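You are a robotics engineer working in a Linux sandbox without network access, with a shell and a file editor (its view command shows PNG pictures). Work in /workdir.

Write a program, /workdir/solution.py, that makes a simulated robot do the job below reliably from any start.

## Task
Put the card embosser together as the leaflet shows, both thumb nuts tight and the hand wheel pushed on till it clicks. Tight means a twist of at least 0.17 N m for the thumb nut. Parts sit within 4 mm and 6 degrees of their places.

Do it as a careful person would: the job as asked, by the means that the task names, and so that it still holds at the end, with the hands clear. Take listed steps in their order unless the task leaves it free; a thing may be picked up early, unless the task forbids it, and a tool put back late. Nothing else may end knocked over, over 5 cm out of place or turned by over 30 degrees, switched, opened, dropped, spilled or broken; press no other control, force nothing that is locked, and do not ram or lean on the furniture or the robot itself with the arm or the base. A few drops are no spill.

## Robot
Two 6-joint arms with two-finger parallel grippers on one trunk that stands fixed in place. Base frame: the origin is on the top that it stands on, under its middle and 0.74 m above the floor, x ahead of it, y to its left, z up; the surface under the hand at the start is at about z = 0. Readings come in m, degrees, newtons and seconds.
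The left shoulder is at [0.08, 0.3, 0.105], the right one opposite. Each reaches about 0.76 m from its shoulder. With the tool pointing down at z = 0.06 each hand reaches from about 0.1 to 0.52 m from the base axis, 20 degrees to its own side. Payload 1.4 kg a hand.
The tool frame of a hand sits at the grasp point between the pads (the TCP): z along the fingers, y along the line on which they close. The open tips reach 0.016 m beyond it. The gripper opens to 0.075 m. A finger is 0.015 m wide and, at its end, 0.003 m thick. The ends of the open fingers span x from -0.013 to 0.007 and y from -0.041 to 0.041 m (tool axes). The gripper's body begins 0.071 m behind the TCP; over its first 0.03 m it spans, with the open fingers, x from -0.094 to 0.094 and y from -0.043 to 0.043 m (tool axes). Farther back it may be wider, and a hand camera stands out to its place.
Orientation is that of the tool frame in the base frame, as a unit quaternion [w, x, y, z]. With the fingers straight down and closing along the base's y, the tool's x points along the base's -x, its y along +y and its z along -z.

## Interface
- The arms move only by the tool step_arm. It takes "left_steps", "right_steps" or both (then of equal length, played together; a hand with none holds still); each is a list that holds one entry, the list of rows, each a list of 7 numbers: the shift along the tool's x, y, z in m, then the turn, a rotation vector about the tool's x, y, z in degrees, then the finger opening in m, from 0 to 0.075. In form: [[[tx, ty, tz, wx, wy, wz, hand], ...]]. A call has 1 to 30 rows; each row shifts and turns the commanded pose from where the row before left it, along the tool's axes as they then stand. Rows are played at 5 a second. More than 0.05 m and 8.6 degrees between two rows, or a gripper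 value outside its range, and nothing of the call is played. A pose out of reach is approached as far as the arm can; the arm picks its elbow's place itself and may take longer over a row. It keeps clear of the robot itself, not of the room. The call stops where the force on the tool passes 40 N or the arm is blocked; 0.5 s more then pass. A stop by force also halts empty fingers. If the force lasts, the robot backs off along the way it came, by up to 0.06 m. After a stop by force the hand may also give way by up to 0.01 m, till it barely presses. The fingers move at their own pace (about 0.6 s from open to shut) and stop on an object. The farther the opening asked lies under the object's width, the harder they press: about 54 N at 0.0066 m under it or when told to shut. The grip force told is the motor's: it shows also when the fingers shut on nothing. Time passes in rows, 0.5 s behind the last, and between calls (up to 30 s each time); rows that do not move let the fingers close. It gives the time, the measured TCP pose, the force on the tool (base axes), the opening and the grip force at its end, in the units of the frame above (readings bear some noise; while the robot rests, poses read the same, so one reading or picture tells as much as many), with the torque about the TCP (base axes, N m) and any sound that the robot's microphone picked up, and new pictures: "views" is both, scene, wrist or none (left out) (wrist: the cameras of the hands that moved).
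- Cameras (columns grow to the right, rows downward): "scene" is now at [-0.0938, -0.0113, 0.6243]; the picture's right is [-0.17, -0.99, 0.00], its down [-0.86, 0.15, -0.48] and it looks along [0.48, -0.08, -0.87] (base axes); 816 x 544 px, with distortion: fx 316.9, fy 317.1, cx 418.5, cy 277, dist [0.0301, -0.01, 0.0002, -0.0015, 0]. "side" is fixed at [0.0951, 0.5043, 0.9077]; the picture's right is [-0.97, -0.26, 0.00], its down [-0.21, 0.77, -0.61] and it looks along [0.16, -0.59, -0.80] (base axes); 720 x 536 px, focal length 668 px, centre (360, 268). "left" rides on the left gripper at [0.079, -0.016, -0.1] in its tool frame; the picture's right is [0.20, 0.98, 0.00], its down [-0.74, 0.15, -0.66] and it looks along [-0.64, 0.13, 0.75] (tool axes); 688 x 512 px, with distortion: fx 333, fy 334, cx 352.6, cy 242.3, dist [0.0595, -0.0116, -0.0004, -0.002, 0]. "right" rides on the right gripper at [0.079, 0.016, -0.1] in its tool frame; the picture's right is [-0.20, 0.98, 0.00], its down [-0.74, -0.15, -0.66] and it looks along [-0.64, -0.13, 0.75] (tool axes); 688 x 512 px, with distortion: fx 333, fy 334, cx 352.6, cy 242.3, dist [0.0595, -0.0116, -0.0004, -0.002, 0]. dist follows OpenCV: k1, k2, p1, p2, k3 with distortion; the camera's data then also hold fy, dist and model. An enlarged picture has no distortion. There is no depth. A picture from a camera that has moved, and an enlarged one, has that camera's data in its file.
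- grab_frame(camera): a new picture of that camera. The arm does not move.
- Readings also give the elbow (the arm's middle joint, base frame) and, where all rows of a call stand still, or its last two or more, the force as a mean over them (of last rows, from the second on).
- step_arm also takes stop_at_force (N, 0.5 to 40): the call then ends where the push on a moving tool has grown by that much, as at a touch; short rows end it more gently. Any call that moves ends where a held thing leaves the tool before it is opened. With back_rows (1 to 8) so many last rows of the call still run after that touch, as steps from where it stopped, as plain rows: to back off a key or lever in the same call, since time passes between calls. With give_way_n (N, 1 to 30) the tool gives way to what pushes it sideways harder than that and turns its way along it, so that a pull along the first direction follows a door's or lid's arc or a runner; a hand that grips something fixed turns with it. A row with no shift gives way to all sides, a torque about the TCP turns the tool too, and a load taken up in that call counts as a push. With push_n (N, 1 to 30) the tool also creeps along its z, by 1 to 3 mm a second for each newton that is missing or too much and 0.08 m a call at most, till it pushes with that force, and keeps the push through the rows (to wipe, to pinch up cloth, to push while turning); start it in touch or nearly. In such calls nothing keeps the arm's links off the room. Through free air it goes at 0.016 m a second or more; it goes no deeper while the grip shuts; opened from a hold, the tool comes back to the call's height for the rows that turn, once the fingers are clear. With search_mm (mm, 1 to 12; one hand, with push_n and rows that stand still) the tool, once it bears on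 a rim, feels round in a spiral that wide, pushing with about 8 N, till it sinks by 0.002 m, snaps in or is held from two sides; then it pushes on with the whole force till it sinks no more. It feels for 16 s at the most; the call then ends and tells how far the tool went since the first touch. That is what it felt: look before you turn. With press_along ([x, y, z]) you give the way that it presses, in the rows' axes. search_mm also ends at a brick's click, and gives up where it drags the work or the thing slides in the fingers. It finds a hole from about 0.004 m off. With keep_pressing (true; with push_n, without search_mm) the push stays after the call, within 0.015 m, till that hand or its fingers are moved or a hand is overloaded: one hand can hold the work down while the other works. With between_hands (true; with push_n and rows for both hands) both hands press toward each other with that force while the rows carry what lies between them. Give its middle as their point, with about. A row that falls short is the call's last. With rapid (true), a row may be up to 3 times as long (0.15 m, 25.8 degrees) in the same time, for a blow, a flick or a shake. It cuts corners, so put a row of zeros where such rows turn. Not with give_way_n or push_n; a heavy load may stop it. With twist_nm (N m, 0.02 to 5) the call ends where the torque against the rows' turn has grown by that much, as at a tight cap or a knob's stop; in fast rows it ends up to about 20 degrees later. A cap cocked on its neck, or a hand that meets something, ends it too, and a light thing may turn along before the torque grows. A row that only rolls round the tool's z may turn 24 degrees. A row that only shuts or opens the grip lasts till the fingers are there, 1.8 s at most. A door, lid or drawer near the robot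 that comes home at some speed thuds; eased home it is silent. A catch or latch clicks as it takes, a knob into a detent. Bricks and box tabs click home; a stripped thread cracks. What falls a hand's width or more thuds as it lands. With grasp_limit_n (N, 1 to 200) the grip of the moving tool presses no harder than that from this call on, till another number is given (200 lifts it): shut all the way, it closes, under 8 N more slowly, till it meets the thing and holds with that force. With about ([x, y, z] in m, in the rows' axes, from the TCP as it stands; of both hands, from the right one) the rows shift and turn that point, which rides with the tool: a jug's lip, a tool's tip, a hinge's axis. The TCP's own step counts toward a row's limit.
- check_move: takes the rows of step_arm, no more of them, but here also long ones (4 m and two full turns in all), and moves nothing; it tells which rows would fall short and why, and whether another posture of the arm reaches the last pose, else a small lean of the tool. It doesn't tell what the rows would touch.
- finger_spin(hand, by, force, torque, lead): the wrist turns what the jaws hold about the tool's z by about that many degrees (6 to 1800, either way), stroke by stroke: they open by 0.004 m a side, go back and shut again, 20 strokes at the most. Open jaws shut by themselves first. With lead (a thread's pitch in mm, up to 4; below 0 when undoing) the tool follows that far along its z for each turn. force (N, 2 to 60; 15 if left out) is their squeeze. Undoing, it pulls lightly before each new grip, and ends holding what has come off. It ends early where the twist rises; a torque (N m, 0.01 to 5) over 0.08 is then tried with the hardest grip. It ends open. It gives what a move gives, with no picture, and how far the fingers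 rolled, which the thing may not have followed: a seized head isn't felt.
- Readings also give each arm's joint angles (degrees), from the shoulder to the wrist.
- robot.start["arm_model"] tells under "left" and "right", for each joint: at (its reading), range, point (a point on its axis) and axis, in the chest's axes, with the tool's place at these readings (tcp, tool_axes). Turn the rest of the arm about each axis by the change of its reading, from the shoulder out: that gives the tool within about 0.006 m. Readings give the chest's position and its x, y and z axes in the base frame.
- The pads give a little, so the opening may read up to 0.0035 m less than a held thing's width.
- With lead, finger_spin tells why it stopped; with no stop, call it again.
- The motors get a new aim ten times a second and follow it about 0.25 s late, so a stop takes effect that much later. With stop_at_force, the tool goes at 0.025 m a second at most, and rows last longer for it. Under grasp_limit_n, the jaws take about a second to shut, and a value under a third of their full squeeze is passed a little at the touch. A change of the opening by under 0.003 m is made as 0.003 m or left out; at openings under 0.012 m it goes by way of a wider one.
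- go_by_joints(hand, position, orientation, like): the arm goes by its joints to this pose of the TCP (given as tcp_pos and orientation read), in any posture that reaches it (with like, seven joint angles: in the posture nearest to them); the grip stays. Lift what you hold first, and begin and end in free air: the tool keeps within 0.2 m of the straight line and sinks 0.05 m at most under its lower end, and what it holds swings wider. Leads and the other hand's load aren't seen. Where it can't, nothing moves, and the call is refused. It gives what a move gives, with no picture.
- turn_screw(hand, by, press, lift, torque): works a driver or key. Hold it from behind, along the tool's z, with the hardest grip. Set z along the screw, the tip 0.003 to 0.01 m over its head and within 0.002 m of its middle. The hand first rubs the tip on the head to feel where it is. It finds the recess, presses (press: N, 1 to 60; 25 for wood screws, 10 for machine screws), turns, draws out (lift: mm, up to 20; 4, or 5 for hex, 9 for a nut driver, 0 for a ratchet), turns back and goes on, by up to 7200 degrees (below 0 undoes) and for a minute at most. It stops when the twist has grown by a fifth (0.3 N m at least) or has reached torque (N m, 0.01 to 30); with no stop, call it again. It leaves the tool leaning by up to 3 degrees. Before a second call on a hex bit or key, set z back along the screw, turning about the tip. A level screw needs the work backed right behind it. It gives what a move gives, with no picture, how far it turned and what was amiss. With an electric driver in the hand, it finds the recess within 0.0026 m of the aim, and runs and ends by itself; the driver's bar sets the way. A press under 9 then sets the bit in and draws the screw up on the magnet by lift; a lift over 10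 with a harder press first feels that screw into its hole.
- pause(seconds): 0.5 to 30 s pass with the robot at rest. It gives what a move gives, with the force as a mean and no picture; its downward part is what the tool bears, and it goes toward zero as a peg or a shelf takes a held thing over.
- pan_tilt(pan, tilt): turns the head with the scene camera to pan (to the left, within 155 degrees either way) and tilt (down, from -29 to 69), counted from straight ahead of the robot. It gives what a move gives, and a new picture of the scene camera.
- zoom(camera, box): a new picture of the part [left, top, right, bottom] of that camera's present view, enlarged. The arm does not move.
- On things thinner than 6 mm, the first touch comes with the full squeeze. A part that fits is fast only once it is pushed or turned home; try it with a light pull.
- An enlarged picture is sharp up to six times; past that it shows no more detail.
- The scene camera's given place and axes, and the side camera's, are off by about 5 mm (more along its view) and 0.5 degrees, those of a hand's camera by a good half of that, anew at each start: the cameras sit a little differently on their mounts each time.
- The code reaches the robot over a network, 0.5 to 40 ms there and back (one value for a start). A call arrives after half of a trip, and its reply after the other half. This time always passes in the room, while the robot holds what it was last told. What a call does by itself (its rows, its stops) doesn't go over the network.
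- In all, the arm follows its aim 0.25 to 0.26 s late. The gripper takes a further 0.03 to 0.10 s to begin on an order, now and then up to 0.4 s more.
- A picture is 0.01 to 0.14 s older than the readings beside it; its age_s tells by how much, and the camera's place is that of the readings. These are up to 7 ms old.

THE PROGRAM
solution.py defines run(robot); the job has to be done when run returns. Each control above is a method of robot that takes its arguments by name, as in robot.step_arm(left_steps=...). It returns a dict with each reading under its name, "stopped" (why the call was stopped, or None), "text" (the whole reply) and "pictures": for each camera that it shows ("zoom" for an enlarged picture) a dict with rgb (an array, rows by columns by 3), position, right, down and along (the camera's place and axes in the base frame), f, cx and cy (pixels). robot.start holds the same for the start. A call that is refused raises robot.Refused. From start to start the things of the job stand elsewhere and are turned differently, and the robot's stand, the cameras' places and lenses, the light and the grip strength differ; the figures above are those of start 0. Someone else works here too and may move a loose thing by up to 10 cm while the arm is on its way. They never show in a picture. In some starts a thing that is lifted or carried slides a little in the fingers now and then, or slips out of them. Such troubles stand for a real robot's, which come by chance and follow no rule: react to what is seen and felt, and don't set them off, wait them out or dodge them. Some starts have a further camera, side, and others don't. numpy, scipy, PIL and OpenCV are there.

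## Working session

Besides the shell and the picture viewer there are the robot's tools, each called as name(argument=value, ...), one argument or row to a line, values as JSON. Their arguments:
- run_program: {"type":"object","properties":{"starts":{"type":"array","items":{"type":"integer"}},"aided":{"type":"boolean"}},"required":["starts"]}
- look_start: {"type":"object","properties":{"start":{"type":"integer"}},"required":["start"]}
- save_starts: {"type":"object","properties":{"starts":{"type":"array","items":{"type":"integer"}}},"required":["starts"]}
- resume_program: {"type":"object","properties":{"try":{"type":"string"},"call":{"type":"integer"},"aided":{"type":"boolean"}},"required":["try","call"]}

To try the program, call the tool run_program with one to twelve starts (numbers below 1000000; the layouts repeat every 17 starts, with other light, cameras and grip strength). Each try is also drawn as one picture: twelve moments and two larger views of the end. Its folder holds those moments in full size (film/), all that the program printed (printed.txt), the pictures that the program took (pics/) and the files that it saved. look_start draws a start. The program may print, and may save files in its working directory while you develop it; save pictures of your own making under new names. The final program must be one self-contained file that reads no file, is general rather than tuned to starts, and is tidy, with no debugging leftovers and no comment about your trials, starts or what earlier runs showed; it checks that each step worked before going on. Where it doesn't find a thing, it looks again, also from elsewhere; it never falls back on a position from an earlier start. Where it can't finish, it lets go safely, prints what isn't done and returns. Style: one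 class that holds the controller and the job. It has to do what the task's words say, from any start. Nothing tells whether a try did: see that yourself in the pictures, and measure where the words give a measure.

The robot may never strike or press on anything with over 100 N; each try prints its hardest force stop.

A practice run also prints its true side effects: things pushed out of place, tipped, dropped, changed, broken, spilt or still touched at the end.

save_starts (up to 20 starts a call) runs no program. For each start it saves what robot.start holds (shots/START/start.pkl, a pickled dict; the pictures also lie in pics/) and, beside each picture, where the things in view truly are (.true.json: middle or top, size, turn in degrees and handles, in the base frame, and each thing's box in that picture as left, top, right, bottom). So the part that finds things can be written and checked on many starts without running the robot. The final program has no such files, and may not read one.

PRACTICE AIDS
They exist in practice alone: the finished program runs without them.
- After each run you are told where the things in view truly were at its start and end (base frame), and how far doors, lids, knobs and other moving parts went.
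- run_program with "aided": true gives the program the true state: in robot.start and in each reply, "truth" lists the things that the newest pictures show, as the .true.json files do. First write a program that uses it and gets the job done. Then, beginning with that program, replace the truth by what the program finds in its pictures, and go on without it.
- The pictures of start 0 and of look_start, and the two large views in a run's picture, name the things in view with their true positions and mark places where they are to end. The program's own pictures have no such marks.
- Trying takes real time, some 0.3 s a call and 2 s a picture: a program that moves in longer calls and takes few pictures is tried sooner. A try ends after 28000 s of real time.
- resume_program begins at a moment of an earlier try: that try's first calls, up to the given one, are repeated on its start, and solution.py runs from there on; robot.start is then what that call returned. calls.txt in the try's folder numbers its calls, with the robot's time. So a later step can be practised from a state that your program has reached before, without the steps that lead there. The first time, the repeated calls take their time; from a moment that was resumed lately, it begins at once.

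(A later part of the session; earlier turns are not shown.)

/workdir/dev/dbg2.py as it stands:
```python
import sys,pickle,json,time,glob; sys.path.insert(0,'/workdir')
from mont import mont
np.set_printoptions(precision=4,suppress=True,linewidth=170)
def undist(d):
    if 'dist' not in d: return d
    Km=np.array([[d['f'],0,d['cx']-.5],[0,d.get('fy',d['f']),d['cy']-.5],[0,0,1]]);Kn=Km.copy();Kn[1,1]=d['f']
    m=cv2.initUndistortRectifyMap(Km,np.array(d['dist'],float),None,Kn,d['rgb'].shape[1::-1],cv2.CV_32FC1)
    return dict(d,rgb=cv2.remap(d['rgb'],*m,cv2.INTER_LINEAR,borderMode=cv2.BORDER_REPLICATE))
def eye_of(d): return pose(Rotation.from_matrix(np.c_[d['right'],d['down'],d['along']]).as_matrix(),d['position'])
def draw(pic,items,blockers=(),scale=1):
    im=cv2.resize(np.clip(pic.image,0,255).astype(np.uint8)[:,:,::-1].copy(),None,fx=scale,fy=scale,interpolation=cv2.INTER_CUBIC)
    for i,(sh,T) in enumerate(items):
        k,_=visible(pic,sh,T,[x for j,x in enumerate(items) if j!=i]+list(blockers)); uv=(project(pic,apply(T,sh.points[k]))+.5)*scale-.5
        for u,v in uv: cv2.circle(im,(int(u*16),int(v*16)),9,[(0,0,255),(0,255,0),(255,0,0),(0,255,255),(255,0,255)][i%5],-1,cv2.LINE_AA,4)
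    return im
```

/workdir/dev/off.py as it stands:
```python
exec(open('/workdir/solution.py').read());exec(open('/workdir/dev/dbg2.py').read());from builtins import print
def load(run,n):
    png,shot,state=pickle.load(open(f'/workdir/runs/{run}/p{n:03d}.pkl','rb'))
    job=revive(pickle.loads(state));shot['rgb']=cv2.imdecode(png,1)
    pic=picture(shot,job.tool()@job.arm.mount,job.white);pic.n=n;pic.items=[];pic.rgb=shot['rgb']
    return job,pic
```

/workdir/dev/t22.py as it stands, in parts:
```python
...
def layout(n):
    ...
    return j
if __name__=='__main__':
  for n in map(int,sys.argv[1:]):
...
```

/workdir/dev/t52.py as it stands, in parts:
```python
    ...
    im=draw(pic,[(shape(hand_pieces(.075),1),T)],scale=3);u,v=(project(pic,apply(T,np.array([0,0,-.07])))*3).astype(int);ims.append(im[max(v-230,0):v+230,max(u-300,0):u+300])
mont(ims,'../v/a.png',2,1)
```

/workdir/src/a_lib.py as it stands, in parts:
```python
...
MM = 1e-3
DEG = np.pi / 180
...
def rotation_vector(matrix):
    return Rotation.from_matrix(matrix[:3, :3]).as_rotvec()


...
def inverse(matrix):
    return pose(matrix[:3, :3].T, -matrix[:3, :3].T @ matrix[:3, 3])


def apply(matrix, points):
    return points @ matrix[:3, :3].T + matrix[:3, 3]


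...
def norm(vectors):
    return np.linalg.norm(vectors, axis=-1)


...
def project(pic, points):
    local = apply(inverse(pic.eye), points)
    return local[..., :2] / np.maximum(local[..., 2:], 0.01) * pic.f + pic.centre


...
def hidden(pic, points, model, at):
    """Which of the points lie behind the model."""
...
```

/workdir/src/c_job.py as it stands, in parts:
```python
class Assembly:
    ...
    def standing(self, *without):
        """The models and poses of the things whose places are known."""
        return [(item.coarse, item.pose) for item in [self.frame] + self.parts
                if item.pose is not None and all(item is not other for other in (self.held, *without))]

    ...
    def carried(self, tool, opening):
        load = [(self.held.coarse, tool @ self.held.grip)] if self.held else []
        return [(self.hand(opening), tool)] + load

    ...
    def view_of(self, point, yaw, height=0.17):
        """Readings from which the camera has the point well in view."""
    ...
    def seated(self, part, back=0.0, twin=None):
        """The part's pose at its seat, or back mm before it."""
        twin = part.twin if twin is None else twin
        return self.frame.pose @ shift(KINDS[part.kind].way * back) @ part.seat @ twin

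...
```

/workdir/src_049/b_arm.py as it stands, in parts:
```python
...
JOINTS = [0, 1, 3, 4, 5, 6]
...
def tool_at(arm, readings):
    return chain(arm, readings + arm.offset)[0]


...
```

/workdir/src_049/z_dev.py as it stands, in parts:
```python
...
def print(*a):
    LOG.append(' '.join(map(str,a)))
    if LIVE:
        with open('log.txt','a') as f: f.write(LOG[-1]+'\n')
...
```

```bash
cd /workdir && cat > dev/t71.py <<'E'
exec(open('off.py').read())
import glob
for f in sorted(glob.glob('/workdir/runs/049_start113/p*.pkl')):
    n=int(f[-7:-4])
    if n>200 and n<330 or n>400: continue
    S=pickle.loads(pickle.load(open(f,'rb'))[2]);a=S['d']['arm'];r=S['reply']
    rd=np.array(r['right_joint angles'])[JOINTS]
    print(n,'sag',(a.sag/DEG).round(1),'err',(rd-a.goal/DEG).round(1),'q',rd.round(0),'F',r['right_contact_force'])
E
cd dev && python3 t71.py
```

```text
4 sag [0. 0. 0. 0. 0. 0.] err [ 0.2  0.9 -0.3  0.1 -0.3 -2.1] q [41. 12. 76. 84. 89. 98.] F [1.2, 1.0, 1.5]
6 sag [0. 0. 0. 0. 0. 0.] err [-0.2  0.2 -0.5  0.6  0.   0.6] q [27. 25. 65. 82. 89. 83.] F [-1.6, -1.9, -0.8]
8 sag [0. 0. 0. 0. 0. 0.] err [ 0.  -0.  -0.1 -0.1  0.3  0.6] q [38. 25. 57. 80. 90. 38.] F [-3.2, -2.8, -1.6]
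10 sag [0. 0. 0. 0. 0. 0.] err [-0.3  0.6 -0.1  0.2 -0.3  0.3] q [ 48.  25.  64.  83.  90. -52.] F [-0.2, -0.1, -0.1]
12 sag [0. 0. 0. 0. 0. 0.] err [-0.1  0.3  0.2  0.7 -0.2 -1.5] q [ 39.  16.  76.  83.  90. -12.] F [3.1, 2.1, 1.8]
14 sag [0. 0. 0. 0. 0. 0.] err [-0.2 -0.3  0.  -0.4  0.1 -1.6] q [28. 22. 68. 84. 90. 36.] F [-3.8, -1.5, -2.4]
17 sag [0. 0. 0. 0. 0. 0.] err [-0.3  0.3  0.   0.2  0.3 -1.4] q [ 5.  3. 91. 82. 90. 80.] F [2.2, 0.7, 1.5]
19 sag [0. 0. 0. 0. 0. 0.] err [ 0.2  0.3 -0.   0.8  0.1  1. ] q [ 30. -20. 124.  66.  82. -48.] F [1.7, 2.1, 1.7]
22 sag [0. 0. 0. 0. 0. 0.] err [ 0.2 -0.   0.2  0.4  0.1  0.3] q [ 31. -20. 134.  55.  82. -48.] F [0.0, 0.0, 1.3]
24 sag [0.  0.1 0.2 0.1 0.  0. ] err [0.  0.2 0.4 0.1 0.  0. ] q [ 31. -19. 134.  54.  82. -48.] F [-1.0, 0.0, -0.5]
26 sag [-0.1  0.1  0.   0.   0.  -0. ] err [-0.1  0.1 -0.3 -0.1 -0.  -0. ] q [ 30. -19. 134.  54.  82. -48.] F [0.1, -0.9, 0.1]
28 sag [-0.2  0.   0.2  0.1 -0.  -0. ] err [-0.2 -0.1  0.3  0.1 -0.  -0. ] q [ 31. -20. 134.  54.  82. -48.] F [-1.4, 0.5, -0.5]
33 sag [-0.1  0.3  0.3 -0.1 -0.1  0.1] err [ 0.1  0.4  0.1 -0.3 -0.1  0.2] q [ 45.  15.  93.  60.  82. -44.] F [1.1, -0.1, -1.4]
36 sag [-0.1  0.4  0.3 -0.1 -0.1  0. ] err [-0.   0.2  0.  -0.   0.1 -0.1] q [ 45.  15.  96.  56.  82. -43.] F [-0.8, 0.2, -0.6]
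38 sag [-0.1  0.4  0.3 -0.1 -0.1  0. ] err [-0.  -0.2  0.2 -0.3 -0.1 -0.1] q [ 45.  16.  97.  56.  82. -43.] F [-2.4, -1.5, -0.5]
40 sag [-0.1  0.4  0.3 -0.1 -0.1  0. ] err [-0.1 -0.4 -0.8  0.9 -0.3 -0.5] q [ 45.  16.  97.  54.  83. -43.] F [-1.0, -0.9, 0.3]
44 sag [-0.2  0.   0.2  0.1 -0.  -0. ] err [-0.   0.5 -0.1 -0.4  0.  -0.1] q [ 45.  16.  91.  61.  83. -43.] F [0.4, -0.9, -1.9]
46 sag [-0.2  0.   0.2  0.1 -0.  -0. ] err [-0.1  0.  -0.4 -0.3  0.2 -1.3] q [33. 23. 67. 84. 90. 73.] F [-4.1, -1.6, -1.7]
48 sag [-0.2  0.   0.2  0.1 -0.  -0. ] err [ 0.4 -0.2  0.2  0.6  0.2  0.5] q [ -4.   7. 106.  61.  75. -82.] F [0.0, -0.7, 1.2]
51 sag [-0.2  0.   0.2  0.1 -0.  -0. ] err [ 0.4 -0.4  0.1  0.2  0.4  0.7] q [ -4.   9. 115.  50.  75. -83.] F [0.0, 1.0, 2.3]
53 sag [ 0.   0.   0.2 -0.   0.1 -0. ] err [ 0.3 -0.  -0.  -0.2  0.2 -0. ] q [ -3.  10. 115.  49.  76. -82.] F [-0.7, -0.7, -0.1]
58 sag [-0.   0.4  0.4 -0.3  0.3  0. ] err [-0.1  0.5  0.3 -0.4  0.3  0.1] q [ 35.  32.  61.  82.  72. -52.] F [-0.2, 0.9, -1.4]
61 sag [-0.1  1.   0.4 -0.3  0.3  0. ] err [-0.1  0.8 -0.  -0.1  0.   0. ] q [ 35.  30.  67.  77.  71. -52.] F [1.0, 0.7, -1.8]
65 sag [-0.1  1.   0.4 -0.3  0.3  0. ] err [ 0.1  0.4  0.3 -0.3 -0.1  0. ] q [ 35.  31.  67.  77.  71. -52.] F [-0.8, -1.6, -1.4]
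68 sag [-0.1  1.   0.4 -0.3  0.3  0. ] err [-0.  -1.1  0.4  0.  -0.  -0.2] q [ 35.  30.  82.  62.  71. -52.] F [-1.2, -0.9, -2.6]
72 sag [ 0.   0.   0.2 -0.   0.1 -0. ] err [-0.  -0.2 -0.1 -0.3 -0.1 -0.2] q [ 35.  30.  61.  82.  71. -53.] F [-3.4, -2.2, -1.9]
74 sag [ 0.   0.   0.2 -0.   0.1 -0. ] err [-0.3  0.1 -0.1  1.3 -0.4 -1.1] q [ -3. -21. 131.  56.  90.   8.] F [-0.5, -0.3, 0.6]
77 sag [ 0.   0.   0.2 -0.   0.1 -0. ] err [-0.1  0.  -0.1  0.2  0.1 -0.8] q [ -2. -18. 138.  45.  92.   8.] F [-0.4, -0.6, 1.4]
79 sag [ 0.   0.2  0.3 -0.2  0.1 -0.1] err [ 0.1  0.2  0.  -0.3 -0.  -0.1] q [ -1. -18. 140.  44.  91.   9.] F [-0.5, 0.5, -0.6]
84 sag [ 0.   0.4  0.3 -0.   0.1 -0.1] err [-0.   0.3  0.1  0.2 -0.1 -0.1] q [29. 18. 78. 72. 94. 30.] F [1.0, 1.1, 0.8]
87 sag [-0.   0.6  0.3  0.  -0.   0. ] err [-0.1  0.4 -0.1  0.  -0.1  0.2] q [29. 16. 84. 66. 94. 30.] F [0.7, 1.1, -0.1]
90 sag [-0.   0.6  0.3  0.  -0.   0. ] err [-0.1 -0.1  0.2 -0.2 -0.1  0.1] q [29. 17. 84. 66. 94. 30.] F [-1.1, -1.1, 0.4]
93 sag [-0.   0.6  0.3  0.  -0.   0. ] err [ 0.1 -0.  -0.2  0.3 -0.4 -0.3] q [29. 15. 96. 53. 95. 30.] F [0.1, 0.4, -0.3]
97 sag [ 0.   0.2  0.3 -0.2  0.1 -0.1] err [-0.2 -0.3  0.1 -0.3 -0.2 -0.1] q [29. 15. 79. 70. 94. 30.] F [-2.7, -1.9, -2.1]
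99 sag [ 0.   0.2  0.3 -0.2  0.1 -0.1] err [-0.3 -0.  -0.2  1.2 -0.1  0.6] q [-17. -21. 130.  57.  88.  -3.] F [0.2, -0.2, 0.4]
102 sag [ 0.   0.2  0.3 -0.2  0.1 -0.1] err [-0.3 -0.5 -0.   0.6 -0.1 -0. ] q [-16. -19. 139.  46.  89.  -4.] F [0.4, -0.6, 0.9]
104 sag [ 0.3  0.4 -0.3  0.3  0.5  0. ] err [ 0.4  0.3 -0.9  0.7  0.5  0.2] q [-15. -18. 139.  45.  90.  -4.] F [0.5, -0.2, 0.0]
106 sag [ 0.7  0.7 -1.   1.1  1.1  0.5] err [ 0.6  0.5 -1.1  1.1  0.9  0.7] q [-14. -18. 138.  46.  90.  -4.] F [-1.1, -0.1, -0.7]
108 sag [ 0.8  1.  -1.5  1.3  1.5  1. ] err [ 0.2  0.3 -0.8  0.4  0.6  0.7] q [-15. -18. 139.  45.  90.  -4.] F [0.0, 0.2, 0.0]
113 sag [ 1.2  1.1 -1.5  1.5  1.5  1.5] err [-0.5  1.5 -1.9  0.3  0.1 -2.1] q [ 5.  4. 89. 82. 90. 80.] F [-2.9, -0.3, -2.8]
114 sag [ 1.2  1.1 -1.5  1.5  1.5  1.5] err [-0.5  1.5 -1.9  0.3  0.1 -2.1] q [ 5.  4. 89. 82. 90. 80.] F [-2.9, -0.3, -2.8]
116 sag [ 1.2  1.1 -1.5  1.5  1.5  1.5] err [ 0.8  0.1 -0.4  1.   0.8  1.6] q [-15. -15. 127.  59.  90.  -5.] F [-0.2, 0.8, 1.0]
119 sag [ 1.2  1.1 -1.5  1.5  1.5  1.5] err [ 0.1 -0.3 -0.7  0.8  0.4 -0.1] q [-15. -13. 134.  49.  90.  -4.] F [0.2, 0.0, 0.9]
121 sag [ 1.2  1.2 -1.5  1.5  1.5  1.5] err [ 0.1  0.3 -0.4  0.2  0.4  0. ] q [-15. -12. 135.  48.  90.  -4.] F [0.6, -1.1, -0.1]
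123 sag [ 1.2  1.  -1.5  1.5  1.5  1.5] err [-0.1 -0.4 -0.5  0.5  0.4  0.1] q [-15. -13. 135.  48.  90.  -4.] F [0.7, 0.2, 0.8]
125 sag [ 1.   1.2 -1.5  1.5  1.5  1.5] err [-0.3  0.3 -0.7  0.3  0.3 -0. ] q [-15. -12. 135.  48.  90.  -4.] F [-0.5, 0.6, -0.2]
130 sag [ 0.9  1.1 -1.5  1.5  1.5  1.5] err [ 0.1  1.4 -1.3  0.1  0.1 -1.8] q [ 6.  4. 89. 82. 90. 80.] F [-2.1, -0.6, -2.4]
131 sag [ 0.9  1.1 -1.5  1.5  1.5  1.5] err [ 0.1  1.4 -1.3  0.1  0.1 -1.8] q [ 6.  4. 89. 82. 90. 80.] F [-2.1, -0.6, -2.4]
133 sag [ 0.9  1.1 -1.5  1.5  1.5  1.5] err [ 0.7  0.  -0.7  1.6  0.7  1.1] q [-15. -16. 126.  60.  90.  -5.] F [0.1, 0.9, 1.1]
136 sag [ 0.9  1.1 -1.5  1.5  1.5  1.5] err [ 0.1 -0.3 -0.6  0.9  0.2 -0.6] q [-15. -13. 135.  49.  90.  -4.] F [0.6, 1.2, 1.7]
138 sag [ 0.9  1.  -1.5  1.5  1.5  1.5] err [ 0.1 -0.1 -0.4  0.   0.3  0.1] q [-15. -13. 136.  48.  90.  -4.] F [-0.3, 0.9, 0.7]
140 sag [ 0.8  1.1 -1.5  1.5  1.5  1.5] err [-0.1  0.  -0.4  0.2  0.3  0.1] q [-15. -13. 135.  48.  90.  -4.] F [-1.0, 0.5, -0.7]
142 sag [ 0.9  1.1 -1.5  1.5  1.5  1.4] err [ 0.2  0.1 -0.6  0.4  0.3 -0.1] q [-15. -12. 135.  48.  90.  -4.] F [0.5, -0.6, 0.4]
147 sag [ 0.9  1.3 -1.5  1.5  1.5  1.4] err [-0.2  1.5 -2.2  0.5  0.  -2. ] q [ 5.  4. 88. 82. 89. 80.] F [-2.2, -0.2, -2.8]
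148 sag [ 0.9  1.3 -1.5  1.5  1.5  1.4] err [-0.2  1.5 -2.2  0.5  0.  -2. ] q [ 5.  4. 88. 82. 89. 80.] F [-2.2, -0.2, -2.8]
150 sag [ 0.9  1.3 -1.5  1.5  1.5  1.4] err [ 0.2  0.7 -1.4  1.4  0.   0.8] q [ -2. -20. 131.  64.  90. -83.] F [-0.8, 0.5, 0.7]
153 sag [ 0.9  1.3 -1.5  1.5  1.5  1.4] err [-0.2  0.1 -0.5  0.8 -0.1 -0.3] q [ -2. -17. 140.  54.  90. -81.] F [0.1, -1.0, 0.9]
155 sag [ 0.8  1.5 -1.5  1.5  1.4  1.3] err [-0.2  0.4 -0.8  0.2 -0.2 -0.2] q [ -1. -17. 140.  53.  90. -80.] F [-0.4, -0.3, -1.0]
157 sag [ 0.9  1.5 -1.5  1.5  1.4  1.4] err [ 0.2  0.1 -0.6  0.4  0.1  0.1] q [ -1. -17. 140.  53.  90. -80.] F [0.0, 0.7, -0.3]
159 sag [ 0.6  1.4 -1.5  1.5  1.4  1.4] err [-0.3 -0.1 -0.4  0.3 -0.  -0. ] q [ -1. -17. 140.  53.  90. -80.] F [-1.6, 0.8, -0.5]
163 sag [ 0.6  1.4 -1.5  1.5  1.4  1.4] err [-1.9  1.  -1.   1.2 -1.8 -2.4] q [ 55.   7. 113.  56.  88. -34.] F [0.3, 0.3, 0.5]
172 sag [ 0.6  1.4 -1.5  1.5  1.4  1.4] err [-1.9  1.8 -1.5  0.4 -0.8 -1.3] q [ 54.   9. 109.  60.  88. -34.] F [0.6, -0.2, -2.3]
174 sag [ 0.6  1.4 -1.5  1.5  1.4  1.4] err [-2.1  1.5 -0.9  1.3 -2.  -3.6] q [ 47.  -2. 116.  56.  95.  45.] F [0.5, 0.2, 1.5]
177 sag [ 0.6  1.4 -1.5  1.5  1.4  1.4] err [-1.6  0.5 -0.5  0.5 -1.6 -2.4] q [ 47.   1. 124.  44.  95.  46.] F [-0.3, 0.5, 1.3]
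179 sag [-0.6  1.5 -1.5  1.5  0.5 -0.1] err [-1.8  0.8 -0.6  0.4 -1.3 -2.1] q [ 47.   1. 125.  43.  95.  47.] F [-0.8, -0.3, -0.9]
181 sag [-1.1  1.5 -1.5  1.5  0.2 -0.5] err [-0.6  0.9 -0.9  0.4 -0.5 -0.6] q [ 48.   1. 124.  43.  96.  48.] F [0.2, 0.2, -0.3]
186 sag [-0.9  1.5 -1.5  1.5  0.3 -0.2] err [ 0.2  3.1 -5.9  2.8  0.2  0.4] q [43. 38. 45. 82. 96. 44.] F [1.4, 0.9, 0.5]
189 sag [-1.   1.5 -1.5  1.5  0.2 -0.3] err [-0.1  2.7 -4.1  2.  -0.2 -0.2] q [43. 38. 50. 79. 96. 44.] F [-4.3, -3.3, -3.3]
191 sag [-1.   1.5 -1.5  1.5  0.1 -0.4] err [ 0.   2.8 -4.3  2.  -0.1 -0.1] q [43. 37. 52. 78. 97. 44.] F [-0.1, 0.8, 0.0]
193 sag [-0.9  1.5 -1.5  1.5  0.2 -0.3] err [ 0.   2.7 -4.3  2.   0.1  0.1] q [43. 37. 52. 78. 97. 44.] F [1.0, 0.0, -0.7]
195 sag [-0.9  1.5 -1.5  1.5  0.2 -0.3] err [ 0.   2.4 -3.8  1.6  0.   0.1] q [43. 37. 52. 78. 97. 44.] F [-0.8, -1.0, -1.8]
197 sag [-0.9  1.5 -1.5  1.5  0.2 -0.1] err [-0.   2.8 -4.1  2.1  0.1  0.2] q [43. 37. 52. 78. 97. 44.] F [-1.4, -1.5, -0.5]
199 sag [-0.8  1.5 -1.5  1.5  0.1 -0.2] err [ 0.   2.7 -3.3  1.4 -0.2 -0.1] q [43. 37. 52. 78. 97. 44.] F [-2.8, -2.6, -3.3]
331 sag [0. 0. 0. 0. 0. 0.] err [-0.1  0.5 -0.4  1.6 -0.1 -0.2] q [ 49.  -1. 121.  50.  97.  50.] F [0.0, 0.6, -0.1]
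340 sag [-1.1  1.5 -1.5  1.5  0.2 -0.5] err [ 0.7 -1.1  1.9 -2.   0.1  0. ] q [ 53.  -8. 125.  45. 103.  52.] F [-0.7, 0.4, -1.6]
343 sag [-1.1  1.5 -1.5  1.5  0.2 -0.5] err [ 0.8 -1.3  1.5 -1.7  0.  -0.7] q [ 6.  1. 92. 80. 89. 81.] F [-2.0, 0.7, -2.2]
345 sag [-1.1  1.5 -1.5  1.5  0.2 -0.5] err [ 1.2 -0.9  1.1 -1.2  0.   1.9] q [-16.  -0.  94.  80.  89.  61.] F [2.4, -1.2, 1.4]
347 sag [-1.1  1.5 -1.5  1.5  0.2 -0.5] err [ 1.3 -1.3  1.  -1.2 -0.2  2.1] q [ 1. 22. 66. 83. 89. 23.] F [-3.8, 0.6, -2.7]
349 sag [-1.1  1.5 -1.5  1.5  0.2 -0.5] err [ 0.9 -1.   1.3 -1.2 -0.1 -0.9] q [-10. -14. 106.  82.  89.  50.] F [1.0, 0.5, 1.9]
351 sag [-1.1  1.5 -1.5  1.5  0.2 -0.5] err [ 0.9 -1.3  1.2 -2.3 -0.3  2. ] q [  7.   4.  88.  80.  89. -51.] F [-2.6, -0.5, -1.4]
352 sag [-1.1  1.5 -1.5  1.5  0.2 -0.5] err [ 0.9 -1.3  1.2 -2.3 -0.3  2. ] q [  7.   4.  88.  80.  89. -51.] F [-2.6, -0.5, -1.4]
354 sag [-1.1  1.5 -1.5  1.5  0.2 -0.5] err [ 0.6 -1.1  1.5 -0.3 -0.3 -0.3] q [ 49.  -3. 118.  54.  97.  49.] F [0.1, 0.3, 0.0]
357 sag [-1.1  1.5 -1.5  1.5  0.2 -0.5] err [ 1.2 -1.4  1.2 -0.8 -0.3  0.9] q [ 49.  -2. 127.  42.  96.  49.] F [0.3, 0.5, 0.8]
359 sag [-0.3  0.7 -0.3  0.5  0.1 -0.1] err [ 1.  -1.1  1.6 -1.5 -0.1  0.5] q [ 50.  -2. 128.  41.  96.  49.] F [0.3, -0.1, -0.9]
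361 sag [-0.1  0.2  0.1  0.1  0.1  0. ] err [ 0.4 -0.7  0.5 -0.6 -0.   0.2] q [ 49.  -1. 127.  42.  96.  49.] F [-1.5, -1.3, -1.4]
366 sag [-0.   0.4  0.   0.2  0.1  0.2] err [ 0.   0.3 -0.1  0.1  0.   0.2] q [43. 37. 48. 82. 96. 44.] F [-0.9, -0.4, -1.7]
369 sag [0.1 0.4 0.2 0.1 0.  0.2] err [ 0.1  0.1  0.3 -0.2 -0.1  0.1] q [43. 34. 57. 76. 95. 44.] F [-1.7, -1.9, -1.3]
371 sag [-0.   0.6  0.5 -0.2 -0.   0.2] err [-0.2  0.2  0.4 -0.4 -0.1 -0. ] q [43. 33. 58. 74. 95. 43.] F [-1.7, -1.8, -1.9]
373 sag [ 0.   0.6  0.8 -0.2 -0.  -0.1] err [ 0.   0.1  0.4 -0.1  0.1 -0.4] q [43. 32. 60. 73. 97. 44.] F [-0.2, -0.9, -1.0]
375 sag [ 0.1  0.4  0.3  0.  -0.  -0.1] err [ 0.  -0.2 -0.7  0.3 -0.  -0. ] q [43. 33. 57. 75. 96. 44.] F [-0.1, -1.2, -1.4]
377 sag [ 0.1  0.4  0.3  0.  -0.   0.1] err [ 0.   0.  -0.  -0.  -0.   0.3] q [43. 34. 57. 75. 95. 44.] F [-1.3, -0.4, -1.0]
379 sag [ 0.1  0.4  0.3  0.  -0.   0.1] err [-0.1 -0.3  0.3 -0.2 -0.1  0.2] q [43. 35. 57. 75. 95. 44.] F [-1.2, -1.6, -0.7]
382 sag [ 0.1  0.4  0.3  0.  -0.   0.1] err [-0.1  0.4 -0.5  0.4 -0.2 -0.2] q [43. 32. 72. 62. 97. 44.] F [-0.9, 0.0, -0.7]
386 sag [-0.1  0.2  0.1  0.1  0.1  0. ] err [-0.  -0.5  0.2 -0.6 -0.2 -0.1] q [43. 34. 50. 80. 96. 44.] F [-3.4, -3.2, -2.4]
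388 sag [-0.1  0.2  0.1  0.1  0.1  0. ] err [-0.4  0.1  0.1  0.8  0.1  0.1] q [ -3.  21.  88.  65.  80. -82.] F [1.2, -0.7, 1.0]
391 sag [-0.1  0.2  0.1  0.1  0.1  0. ] err [ 0.3 -0.1  0.   0.2  0.1 -0. ] q [ -2.  23.  97.  54.  81. -81.] F [0.7, 0.5, 2.3]
393 sag [-0.   0.1  0.2  0.1  0.   0. ] err [ 0.  -0.1  0.2 -0.  -0.1 -0. ] q [ -2.  23.  98.  53.  81. -81.] F [1.0, 0.8, -0.3]
395 sag [ 0.1  0.2  0.1 -0.   0.1 -0. ] err [ 0.2  0.1 -0.1 -0.2  0.1 -0.1] q [ -2.  23.  97.  53.  81. -81.] F [-0.8, 0.6, -0.8]
400 sag [ 0.   0.6  0.5  0.   0.  -0.2] err [-0.2  0.7  0.5  0.  -0.1 -0.2] q [ 39.  26.  70.  74.  81. -49.] F [1.3, 0.4, -2.4]
```

```bash
cd /workdir && cat > dev/t72.py <<'E'
exec(open('off.py').read())
import glob
for d in sorted(glob.glob('/workdir/runs/04[89]_start*')):
    A=[];H=[]
    for f in sorted(glob.glob(d+'/p*.pkl')):
        if 'pics' in f: continue
        S=pickle.loads(pickle.load(open(f,'rb'))[2]);a=S['d']['arm']
        (H if S['held'] else A).append(a.sag/DEG)
    print(d[-12:],'empty',np.min(A,0).round(1),np.max(A,0).round(1),'held',np.min(H,0).round(1),np.max(H,0).round(1))
print(a.limits/DEG)
E
cd dev && python3 t72.py
```

```text
048_start100 empty [-0.1 -0.1 -0.  -0.3 -0.2 -0.1] [0.1 0.3 0.5 0.1 0.2 0.2] held [-0.1 -0.1 -0.1 -0.5 -0.7 -0.2] [0.1 1.1 0.8 0.2 0.6 0.2]
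048_start101 empty [-0.1 -0.4 -0.1 -0.2  0.  -0.1] [0.1 0.5 0.5 0.7 0.3 0.4] held [-0.1  0.  -0.1 -0.4 -0.5 -0.1] [0.1 1.1 0.6 0.2 0.5 0.3]
048_start102 empty [-0.2 -0.3 -0.5 -0.3 -0.1 -0.1] [0.1 0.4 0.6 0.2 0.2 0.2] held [-0.2  0.1 -0.  -0.2 -0.2 -0.1] [0.1 1.  1.2 0.3 0.3 0.1]
048_start103 empty [-0.1 -0.1 -0.  -0.3 -0.1 -0.1] [0.1 0.3 0.7 0.2 0.3 0.2] held [-0.2 -0.1  0.1 -0.4 -0.5 -0.3] [0.1 1.1 0.8 0.2 0.7 0.2]
048_start104 empty [-0.3 -0.  -0.1 -0.4 -0.2 -0.2] [0.1 0.4 0.7 0.4 0.2 0.2] held [-0.1 -0.1 -0.1 -0.4 -0.5 -0.2] [0.1 0.8 1.  0.4 0.5 0.2]
048_start105 empty [-0.1 -0.3 -0.1 -0.2 -0.  -0.2] [0.1 0.3 0.7 0.7 0.4 0.1] held [-0.1  0.   0.1 -0.4 -0.4 -0.1] [0.1 1.  0.8 0.3 0.4 0.1]
048_start106 empty [-0.2 -0.1 -0.  -0.3 -0.1 -0.1] [0.1 0.3 0.7 0.1 0.1 0.2] held [-0.2 -0.1 -0.4 -0.4 -0.4 -0.2] [0.1 0.8 0.9 0.2 0.3 0.3]
048_start107 empty [-0.2 -0.2 -0.2 -0.2 -0.1 -0.1] [0.1 0.4 0.5 1.3 0.3 0.1] held [-0.2  0.  -0.1 -0.3 -0.3 -0.1] [0.1 1.1 0.6 0.5 0.4 0.2]
048_start108 empty [-0.1 -0.1 -0.1 -0.5 -0.2 -0.2] [0.1 0.4 0.9 0.1 0.2 0.2] held [-0.1  0.  -0.1 -0.9 -0.4 -0.2] [0.1 1.1 1.  0.2 0.4 0.2]
048_start109 empty [-0.1 -0.  -0.  -0.2 -0.1 -0.2] [0.1 0.3 0.6 0.1 0.3 0.3] held [-0.1  0.   0.2 -0.2 -0.6 -0.2] [0.1 1.1 0.9 0.2 0.4 0.2]
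048_start110 empty [-0.1  0.  -0.1 -0.2 -0.1 -0.1] [0.1 0.4 0.5 0.1 0.2 0.1] held [-0.1  0.1  0.2 -0.3 -0.5 -0.1] [0.1 1.  0.8 0.2 0.4 0.2]
048_start111 empty [-0.1 -0.1 -0.2 -0.1 -0.1 -0.2] [0.1 0.4 0.4 0.2 0.2 0.3] held [-0.2  0.   0.  -0.3 -0.5 -0.2] [0.1 1.2 0.9 0.3 0.8 0.3]
049_start112 empty [-0.2 -0.1 -0.1 -0.2 -0.1 -0.2] [0.2 0.3 0.4 0.2 0.2 0.1] held [-0.1  0.  -0.2 -0.2 -0.5 -0.2] [0.2 1.  0.9 0.5 0.4 0.2]
049_start113 empty [-1.1 -0.4 -1.5 -0.2 -0.1 -0.5] [1.2 1.5 0.4 1.5 1.5 1.5] held [-1.1 -0.  -1.5 -0.5 -0.4 -0.4] [0.6 1.5 0.8 1.5 1.4 1.4]
049_start114 empty [-0.2 -0.  -0.1 -0.2 -0.1 -0.1] [0.1 0.4 0.4 0.2 0.3 0.1] held [-0.2 -0.1  0.2 -0.3 -0.4 -0.1] [0.1 1.1 0.9 0.3 0.4 0.2]
049_start115 empty [-0.1 -0.1 -0.  -0.4 -0.1 -0.1] [0.2 0.4 0.9 0.1 0.2 0.3] held [-0.1 -0.2 -0.5 -0.4 -0.6 -0.2] [0.1 0.8 1.1 0.3 0.5 0.3]
049_start116 empty [-0.2 -0.1 -0.1 -0.2 -0.1 -0.2] [0.2 0.4 0.6 0.7 0.4 0.1] held [-0.1 -0.1 -0.1 -0.3 -0.5 -0.2] [0.2 1.1 0.8 0.7 0.4 0.1]
049_start117 empty [-0.2 -0.2 -0.2 -0.2 -0.1 -0.2] [0.2 0.4 0.6 0.7 0.3 0.2] held [-0.1  0.1 -0.2 -0.3 -0.6 -0.1] [0.1 1.1 0.6 0.4 0.4 0.1]
049_start118 empty [-0.1 -0.   0.  -0.2 -0.1 -0.1] [0.2 0.4 0.3 0.1 0.2 0.3] held [-0.2  0.2 -0.2 -0.3 -0.1 -0.1] [0.1 1.1 0.8 0.2 0.6 0.2]
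049_start119 empty [-0.2 -0.1 -0.2 -0.3 -0.2 -0.1] [0.3 0.4 0.9 0.1 0.2 0.2] held [-0.1 -0.1 -0.2 -0.3 -0.4 -0.2] [0.2 0.9 0.9 0.3 0.6 0.2]
049_start120 empty [-0.2  0.  -0.2 -0.2 -0.1 -0.2] [0.2 0.4 0.4 0.2 0.2 0.1] held [-0.1  0.  -0.1 -0.2 -0.6 -0.1] [0.1 1.1 0.6 0.2 0.6 0.1]
049_start121 empty [-0.1 -0.1 -0.  -0.3 -0.1 -0.1] [0.1 0.4 0.8 0.3 0.2 0.2] held [-0.1 -0.  -0.2 -0.3 -0.5 -0.1] [0.1 1.1 0.7 0.4 0.5 0.2]
049_start122 empty [-0.1 -0.  -0.1 -0.6 -0.1 -0.1] [0.2 0.5 1.  0.2 0.3 0.2] held [-0.1 -0.1 -0.1 -0.2 -0.4 -0.2] [0.1 1.1 0.9 0.3 0.5 0.1]
049_start124 empty [-0.   0.   0.  -0.2  0.   0. ] [0.2 0.3 0.3 0.1 0.1 0.1] held [ 0.   0.1  0.1 -0.2  0.  -0.1] [0.1 0.8 0.5 0.1 0.4 0.1]
[[-148.  -88.    2.  -88.    2. -118.]
 [ 173.  118.  175.   88.  178.  118.]]
```

```bash
cd /workdir && for d in runs/0[3-4]*_*; do f=$d/log.txt; [ -f $f ] || continue; awk -v d=$(basename $d) '/== call/{c=$3; k=$8" "$9} /gripped/{g=1} /line up|gauge/{g=2} /seen in/{g=3} /left the tool/{if(!s[$2]++) print d, "begin",c,k,"phase",g,"call",$2,$7} /== call/{g=0}' $f; done | head -50
```

```text
044_start45 begin 68 bearing block phase 1 call 77 5
044_start50 begin 69 bearing block phase 1 call 81 5
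044_start55 begin 75 bearing block phase 1 call 85 3
044_start62 begin 72 bearing block phase 1 call 84 5
044_start62 begin 611 hand wheel phase 1 call 622 5
044_start64 begin 243 bridge plate phase 1 call 253 6
044_start65 begin 103 bearing block phase 1 call 113 1
046_start0 begin 19 tumble  phase 1 call 33 2
046_start1 begin 78 tumble  phase 1 call 87 5
046_start6 begin 146 right pressure phase 1 call 158 1
047_start50 begin 153 bearing block phase 1 call 165 25
048_start102 begin 85 bearing block phase 1 call 95 1
048_start102 begin 451 thumb nut phase 3 call 511 10
048_start110 begin 187 pressure block phase 1 call 199 1
049_start118 begin 209 pressure block phase 1 call 219 5
049_start118 begin 591 hand wheel phase 1 call 604 1
049_start121 begin 511 thumb nut phase 1 call 535 5
049_start124 begin 90 bearing block phase 1 call 102 4
```

```bash
cd /workdir && sed -n 330,620p src/a_lib.py
```

```text
    facing = (model.sides * (apply(inverse(at), pic.eye[:3, 3]) - model.points)).sum(2) > 0
    shown = np.flatnonzero(np.where(model.sharp, facing.any(0), facing[0] != facing[1]))
    shown = shown[~hidden(pic, apply(at, model.points[shown]), model, at)]
    total = len(shown)
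    shown = shown[in_picture(pic, project(pic, apply(at, model.points[shown])))]
    for blocker in blockers:
        shown = shown[~hidden(pic, apply(at, model.points[shown]), *blocker)]
    return shown, len(shown) / max(total, 1)


def edge_pixels(pic, model, at, shown):
    """Where edge points fall in the picture, and the edges' normals there."""
    pixels = project(pic, apply(at, model.points[shown]))
    along = unit(project(pic, apply(at, model.points[shown] + 1e-4 * model.tangents[shown])) - pixels)
    return pixels, along[:, ::-1] * (-1, 1)


def edge_motion(pic, model, at, shown, normals):
    """How far edge points move along their normals as the model shifts and turns about its middle."""
    points = apply(at, model.points[shown])
    local = apply(inverse(pic.eye), points)
    pull = np.c_[normals, -(normals * local[:, :2]).sum(1) / local[:, 2]] * pic.f / local[:, 2:]
    pull = pull @ pic.eye[:3, :3].T
    return np.c_[pull, np.cross(points - apply(at, model.middle), pull)]


def edges_across(pic, pixels, normals, reach, count=4):
    """Offsets and strengths of the strongest edges across each point."""
    steps = np.arange(-reach - 2.0, reach + 3)
    profile = 0
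    for side in (-2, 0, 2):
        spots = (pixels + side * normals[:, ::-1] * (1, -1))[:, None] + steps[:, None] * normals[:, None]
        profile += cv2.remap(pic.image, spots.astype(np.float32), None, cv2.INTER_LINEAR,
                             borderMode=cv2.BORDER_REPLICATE) / 3
    slope = norm(profile[:, 2:] - profile[:, :-2]) / 2
    before, here, after = slope[:, :-2], slope[:, 1:-1], slope[:, 2:]
    strength = here * 8 / np.sqrt(profile[:, 2:-2].mean(2) + 4)
    strength[(here < before) | (here <= after) | (strength < 2)] = 0
    offsets = steps[2:-2] + 0.5 * (before - after) / np.minimum(before - 2 * here + after, -1e-6)
    best = np.argsort(-strength, axis=1)[:, :count]
    return np.take_along_axis(offsets, best, 1), np.take_along_axis(strength, best, 1)


def belief(millimetres, degrees, axes=np.eye(3)):
    """How firmly a fit keeps to its expected pose, from the errors expected along the axes."""
    spread = np.r_[np.broadcast_to(millimetres, 3) * MM, np.broadcast_to(degrees, 3) * DEG]
    both = np.kron(np.eye(2), axes[:3, :3])
    return both @ np.diag(spread ** -2.0) @ both.T


def fit(pic, model, at, firmness, blockers=(), expected=None, widths=(6, 4, 2.5, 1.5, 1)):
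    """Draws the model onto the picture's edges. Gives its pose, the share of its edges that
    shows, the share of those that match, and by how many the matching points outweigh the rest."""
    middle = pose(place=model.middle)
    expected = (at if expected is None else expected) @ middle
    for width in widths:
        shown, share = visible(pic, model, at, blockers)
        if len(shown) < 12:
            return Record(pose=at, share=share, match=0.0, evidence=0)
        start, normals = edge_pixels(pic, model, at, shown)
        offsets, strengths = edges_across(pic, start, normals, int(2.5 * width + 2))
        rows = np.arange(len(shown))
        for _ in range(5):
            points = apply(at, model.points[shown])
            misses = offsets - ((project(pic, points) - start) * normals).sum(1)[:, None]
            weights = np.minimum(strengths / 8, 1) / (1 + (misses / width) ** 2) ** 2
            best = weights.argmax(1)
            miss, weight = misses[rows, best], weights[rows, best] / (10 * max(width / 2, 0.7) ** 2)
            jacobian = edge_motion(pic, model, at, shown, normals)
            step = np.linalg.solve(jacobian.T @ (jacobian * weight[:, None]) + firmness,
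                                   jacobian.T @ (weight * miss) + firmness @ difference(expected, at @ middle))
            at = moved(at @ middle, step) @ inverse(middle)
    depth = apply(inverse(pic.eye), points)[:, 2].mean()
    found = (np.abs(miss) < max(1.5, model.rough * pic.f / depth)) & (weight > 0)
    off = difference(expected, at @ middle)
    return Record(pose=at, share=share, match=found.mean(),
                  evidence=found.sum() - 1.5 * (~found).sum() - min(5 * off @ firmness @ off, 0.3 * len(found)))


def refit(pic, model, found, firmness, blockers, expected):
    """A fit can stick with some edges on the wrong lines. This lets many nearby poses settle
    in a quick, linear way, and fits again from the best if more edges match there."""
    if not 0.45 < found.match < 0.95:
        return found
    middle = pose(place=model.middle)
    shown, _ = visible(pic, model, found.pose, blockers)
    shown = shown[::len(shown) // 200 + 1]
    pixels, normals = edge_pixels(pic, model, found.pose, shown)
    offsets, strengths = edges_across(pic, pixels, normals, 30, 6)
    offsets[strengths == 0] = 999
    motion = edge_motion(pic, model, found.pose, shown, normals)
    spread = 3 * np.linalg.inv(firmness + motion.T @ motion / len(motion) / 5 ** 2)
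    steps = np.random.default_rng(0).multivariate_normal(np.zeros(6), spread, 150, method='eigh')
    steps[0] = 0
    pull = firmness @ difference(expected @ middle, found.pose @ middle)
    for width in (5, 4, 3, 2.5, 2, 1.5, 1.5):
        misses = offsets - (steps @ motion.T)[..., None]
        miss = np.take_along_axis(misses, np.abs(misses).argmin(2)[..., None], 2)[..., 0]
        weight = 1 / (1 + (miss / width) ** 2) ** 2
        weighed = motion.T * weight[:, None] / width ** 2
        steps += np.linalg.solve(weighed @ motion + firmness, weighed @ miss[..., None]
                                 + (pull - steps @ firmness)[..., None])[..., 0]
    scores = weight.mean(1)
    if scores.max() < scores[0] + 0.015:
        return found
    start = moved(found.pose @ middle, steps[scores.argmax()]) @ inverse(middle)
    other = fit(pic, model, start, firmness, blockers, expected, (2.5, 1.5, 1))
    if other.match > found.match + 0.015 and other.evidence > found.evidence:
        return refit(pic, model, other, firmness, blockers, expected)
    return found


def painted(pic, kind):
    """Which pixels have the colour of that kind of thing."""
    if kind not in pic.maps:
        within = [((pic.tone > low) & (pic.tone < high)).all(2) for low, high in COLOURS[kind]]
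        pic.maps[kind] = np.any(within, 0).astype(np.float32)
    return pic.maps[kind]


def colour_share(pic, kind, model, at, blockers=()):
    points = apply(at, model.inside)
    for blocker in blockers:
        points = points[~hidden(pic, points, *blocker)]
    pixels = project(pic, points)
    columns, rows = np.round(pixels[in_picture(pic, pixels)]).astype(int).T
    return painted(pic, kind)[rows, columns].mean() if len(rows) else 0.0


def windows(pic, kind, level, half):
    """Shrunk maps of edges in eight directions and of the kind's colour, as sliding windows."""
    def shrunk(image):
        return cv2.resize(image, None, fx=1 / level, fy=1 / level, interpolation=cv2.INTER_AREA)

    if (kind, level, half) not in pic.maps:
        small = shrunk(np.sqrt(pic.image + 4) * 2)
        gx, gy = cv2.Sobel(small, -1, 1, 0), cv2.Sobel(small, -1, 0, 1)
        xx, xy, yy = (gx * gx).sum(2), (gx * gy).sum(2), (gy * gy).sum(2)
        maps = [np.clip((np.cos(a) * (xx - yy) + 2 * np.sin(a) * xy) / (xx + yy + 9), 0, 1) ** 2
                * np.minimum((xx + yy) / 100, 1) ** 0.25 for a in np.arange(8) * np.pi / 4]
        maps.append(shrunk(painted(pic, kind)) if kind else np.ones_like(xx))
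        maps = np.pad(np.float32(maps), ((0, 0), (half, half + 2), (half, half + 2)))
        pic.maps[kind, level, half] = sliding_window_view(maps, (2 * half + 1,) * 2, axis=(1, 2))
    return pic.maps[kind, level, half]


def slide(pic, kind, model, at, reach, blockers=(), level=2, across=Z):
    """The best shift of the model by up to reach pixels, square to across, and its score."""
    shown, share = visible(pic, model, at, blockers)
    inside = project(pic, apply(at, model.inside))
    inside = inside[in_picture(pic, inside)]
    if len(shown) < 12 or (kind and not len(inside)):
        return Record(pose=at, score=0.0, share=0.0)
    pixels, normals = edge_pixels(pic, model, at, shown[::max(1, len(shown) // 200)])
    half = int(reach / level) + 1
    maps = windows(pic, kind, level, half)
    direction = np.round(np.arctan2(normals[:, 1], normals[:, 0]) * 8 / np.pi).astype(int) % 8
    weight = (np.bincount(direction, minlength=8) + 8.0)[direction] ** -0.5
    columns, rows = ((pixels + 0.5) // level).astype(int).T
    score = np.tensordot(weight / weight.sum(), maps[direction, rows, columns], 1)
    if kind:
        columns, rows = ((inside + 0.5) // level).astype(int).T
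        score *= 0.25 + 0.75 * maps[8, rows, columns].mean(0)
    steps = np.linspace(-1, 1, 2 * half + 1)
    score *= 1 - 0.05 * (steps[:, None] ** 2 + steps ** 2)
    row, column = np.unravel_index(score.argmax(), score.shape)
    spot, eye = apply(at, model.points[shown]).mean(0), pic.eye[:3, 3]
    way = ray(pic, project(pic, spot) + level * (np.array([column, row]) - half))
    step = eye + way * ((spot - eye) @ across) / (way @ across) - spot
    return Record(pose=pose(place=step) @ at, score=score[row, column], share=share)
```

```bash
cd /workdir && cat > dev/t73.py <<'E'
exec(open('off.py').read())
import glob
for d in sorted(glob.glob('/workdir/runs/04[4789]_start*')):
    last=None;out=[]
    for f in sorted(glob.glob(d+'/p*.pkl')):
        S=pickle.loads(pickle.load(open(f,'rb'))[2])
        if not S['held']: last=None;continue
        p=S['parts'][S['held'][0]]
        if last is not None:
            c=np.array([0,0,0.008])
            m=p['grip']@inverse(last[1]);dv=(apply(m,c)-c)/MM;ang=rotation_vector(m)/DEG
            if p['kind'] in('rubber roller','fluted roller','hand wheel','thumb nut'):
                dv=(p['grip']-last[1])[:3,3]/MM
            if norm(dv)>3 or norm(ang)>6: out.append('%s %d %s %s'%(p['kind'][:7],last[0],dv.round(1),ang.round(0)))
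        last=(S['n'],p['grip'])
    print(d[-12:],'; '.join(out))
E
cd dev && python3 t73.py
```

```text
/044_start31 thumb n 329 [ 2.5  0.4 -3.5] [ 0. -0.  0.]
/044_start43 thumb n 333 [ 2.6  0.2 -3.6] [-0.  0.  0.]; hand wh 637 [-1.7  0.6  9.4] [ 0. -0. -0.]
/044_start45 thumb n 302 [ 2.4  0.5 -3.3] [ 0. -0. -0.]
/044_start50 
/044_start53 thumb n 337 [ 2.4  0.4 -3.3] [-0.  0. -0.]
/044_start55 thumb n 305 [ 3.   0.7 -4. ] [ 0.  1. -0.]
/044_start58 thumb n 275 [ 2.6  0.6 -3.6] [-0. -0.  0.]; thumb n 469 [ 2.8  0.6 -4.1] [ 0. -1. -0.]
/044_start61 thumb n 289 [ 2.2  0.4 -3.2] [-0.  0.  0.]
/044_start62 thumb n 321 [ 2.   0.4 -3.1] [ 0.  0. -0.]
/044_start63 
/044_start64 thumb n 460 [ 2.   0.4 -2.7] [ 0.  0. -0.]
/044_start65 thumb n 344 [ 2.6  0.5 -3.7] [ 0. -0.  0.]
/047_start50 
048_start100 thumb n 294 [ 2.2  0.3 -3.6] [ 0. -0.  0.]; thumb n 466 [ 2.6  0.3 -2.7] [ 0.  3. -0.]
048_start101 thumb n 267 [ 2.5  0.4 -3.6] [0. 0. 0.]; thumb n 427 [ 2.1  0.5 -3.1] [-0. -0. -0.]
048_start102 thumb n 304 [ 2.6  0.6 -3.7] [-0. -0.  0.]; thumb n 468 [ 2.  -0.5 -2.6] [-0.  1.  0.]
048_start103 thumb n 328 [ 2.5  0.5 -4. ] [ 0. -0. -0.]; thumb n 485 [ 1.9  0.4 -3.4] [-0. -1.  0.]
048_start104 thumb n 314 [ 2.7  0.7 -3.7] [-0. -0. -0.]
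048_start105 thumb n 299 [ 2.2  0.5 -2.8] [ 0.  1. -0.]; thumb n 450 [ 1.9 -0.3 -2.3] [-0.  1.  0.]
048_start106 thumb n 298 [ 1.8  0.5 -2.9] [-0. -1. -0.]
048_start107 thumb n 327 [ 2.1  0.5 -3.1] [ 0. -0.  0.]; thumb n 492 [ 2.5  0.5 -3.5] [ 0. -0.  0.]
048_start108 
048_start109 thumb n 284 [ 2.5  0.5 -3.6] [ 0. -0. -0.]; thumb n 470 [ 2.5  0.4 -3.4] [ 0. -0. -0.]
048_start110 thumb n 290 [ 2.4  0.6 -3.8] [ 0. -0. -0.]; thumb n 444 [ 2.2  0.5 -3.4] [-0. -0.  0.]
048_start111 thumb n 321 [ 2.9  0.4 -3.8] [ 1.  1. -0.]
049_start112 thumb n 435 [ 2.5  0.4 -3.7] [ 0.  0. -0.]
049_start113 thumb n 556 [ 2.3  0.6 -3.4] [-0. -1.  0.]; thumb n 710 [ 2.3  0.5 -3.4] [ 0. -0. -0.]
049_start114 thumb n 271 [ 2.5  0.5 -3.6] [-0. -0.  0.]
049_start115 thumb n 301 [ 2.   0.1 -2.3] [ 1.  2. -0.]; hand wh 643 [-0.9  0.4  3. ] [ 0. -2. -0.]
049_start116 thumb n 327 [ 2.3  0.3 -3.6] [ 0. -1.  0.]
049_start117 thumb n 282 [ 2.9  0.6 -4.1] [0. 0. 0.]; thumb n 435 [ 2.1  0.4 -3.1] [ 0. -0.  0.]
049_start118 thumb n 312 [ 2.2  0.5 -3.1] [ 0. -0.  0.]; thumb n 463 [ 2.3  0.4 -3.2] [ 0. -0.  0.]
049_start119 thumb n 290 [ 2.7  0.3 -4. ] [ 0. -0. -0.]
049_start120 thumb n 305 [ 2.8  0.6 -4. ] [-0.  0.  0.]
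049_start121 thumb n 572 [ 2.3  0.6 -3.6] [-0. -0.  0.]
049_start122 thumb n 293 [ 2.5  0.7 -3.6] [-0. -0.  0.]; thumb n 442 [ 2.3  0.3 -2.8] [-1.  2.  0.]
049_start124 
```

```bash
cd /workdir && cat > dev/t74.py <<'E'
exec(open('t22.py').read().split("if __name__")[0])
import matplotlib;matplotlib.use('Agg');import matplotlib.pyplot as plt
G=np.array([(x,y,10) for x in range(-200,151,15) for y in range(-400,221,15)],float)*MM
OFF=np.array([(0,0,0),(10,0,-8),(-10,0,-8),(0,10,-8),(0,-10,-8)])*MM
def seen(j,r):
    tool=tool_at(j.arm,r);lens=j.arm.lens;lens.eye=tool@j.arm.mount
    P=apply(j.site,(G[:,None]+OFF).reshape(-1,3))
    px=project(lens,P);ok=((px>25)&(px<lens.size-25)).all(1)&(norm(P-lens.eye[:3,3])<0.27)
    for b in j.carried(tool,0.0)+j.standing(): ok[ok]=~hidden(lens,P[ok],*b)
    return ok.reshape(-1,5).mean(1)>0.7
jobs=[]
for n in (1,2):
    j=layout(n);j.arm.opening=0
    for p in j.parts: p.pose=j.seated(p) if p.kind!='hand wheel' else None
    jobs.append(j)
want=[]
for j in jobs:
    P=apply(j.site,G);d=norm((P-j.arm.points[0])[:,:2])
    w=(d<0.58)&(d>0.11)&(norm(P[:,:2])>0.12)&~((G[:,0]>-0.097)&(G[:,0]<0.061)&(np.abs(G[:,1])<0.082))
    near_=np.maximum(np.abs(G[:,0]+0.018)-0.07,np.abs(G[:,1])-0.072)<0.05
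    want.append(w*(1+4*near_))
want=np.concatenate(want).astype(float)
def cover(v):
    out=[]
    for j in jobs:
        r=j.view_of(apply(j.site,np.array([v[0],v[1],15])*MM),v[2])
        out.append(np.zeros(len(G),bool) if r is None else seen(j,r))
    return np.concatenate(out)
old=[(-30,-180,-75),(-50,-290,-75),(60,-230,-20),(-110,-250,-60),(-20,-230,60),(-90,-60,-50),(0,80,50),(70,-60,20)]
C={v:cover(v) for v in old+[(x,y,a) for x in (-150,-110,-70,-30,10,50,90) for y in (-300,-240,-180,-120,-60,0,60,100,140) for a in (-75,-45,-20,10,50,90,130)]}
pickle.dump((G,want,C),open('cover.pkl','wb'))
cnt=sum(C[v].astype(int) for v in old);print('old',(want*(cnt>0)).sum()/want.sum())
sel=old[:3];cnt=sum(C[v].astype(int) for v in sel)
for _ in range(11):
    v=max(C,key=lambda v:(want*C[v]*0.25**cnt).sum()*(v not in sel));sel.append(v);cnt=cnt+C[v];print(v,round((want*(cnt>0)).sum()/want.sum(),3),round((want*(cnt>1)).sum()/want.sum(),3))
fig,ax=plt.subplots(1,2,figsize=(12,6))
for k in (0,1):
    s=slice(k*len(G),(k+1)*len(G));m=want[s]>0
    ax[k].scatter(-G[m,1]/MM,G[m,0]/MM,c=np.minimum(cnt[s][m],3),cmap='RdYlGn',vmin=0,vmax=3);ax[k].set_aspect(1)
plt.savefig('../v/a.png',dpi=80,bbox_inches='tight')
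E
cd dev && time python3 t74.py
```

```text
Traceback (most recent call last):
  File "/workdir/dev/t74.py", line 2, in <module>
    import matplotlib;matplotlib.use('Agg');import matplotlib.pyplot as plt
    ^^^^^^^^^^^^^^^^^
ModuleNotFoundError: No module named 'matplotlib'

real	0m0.468s
user	0m0.588s
sys	0m0.036s
```

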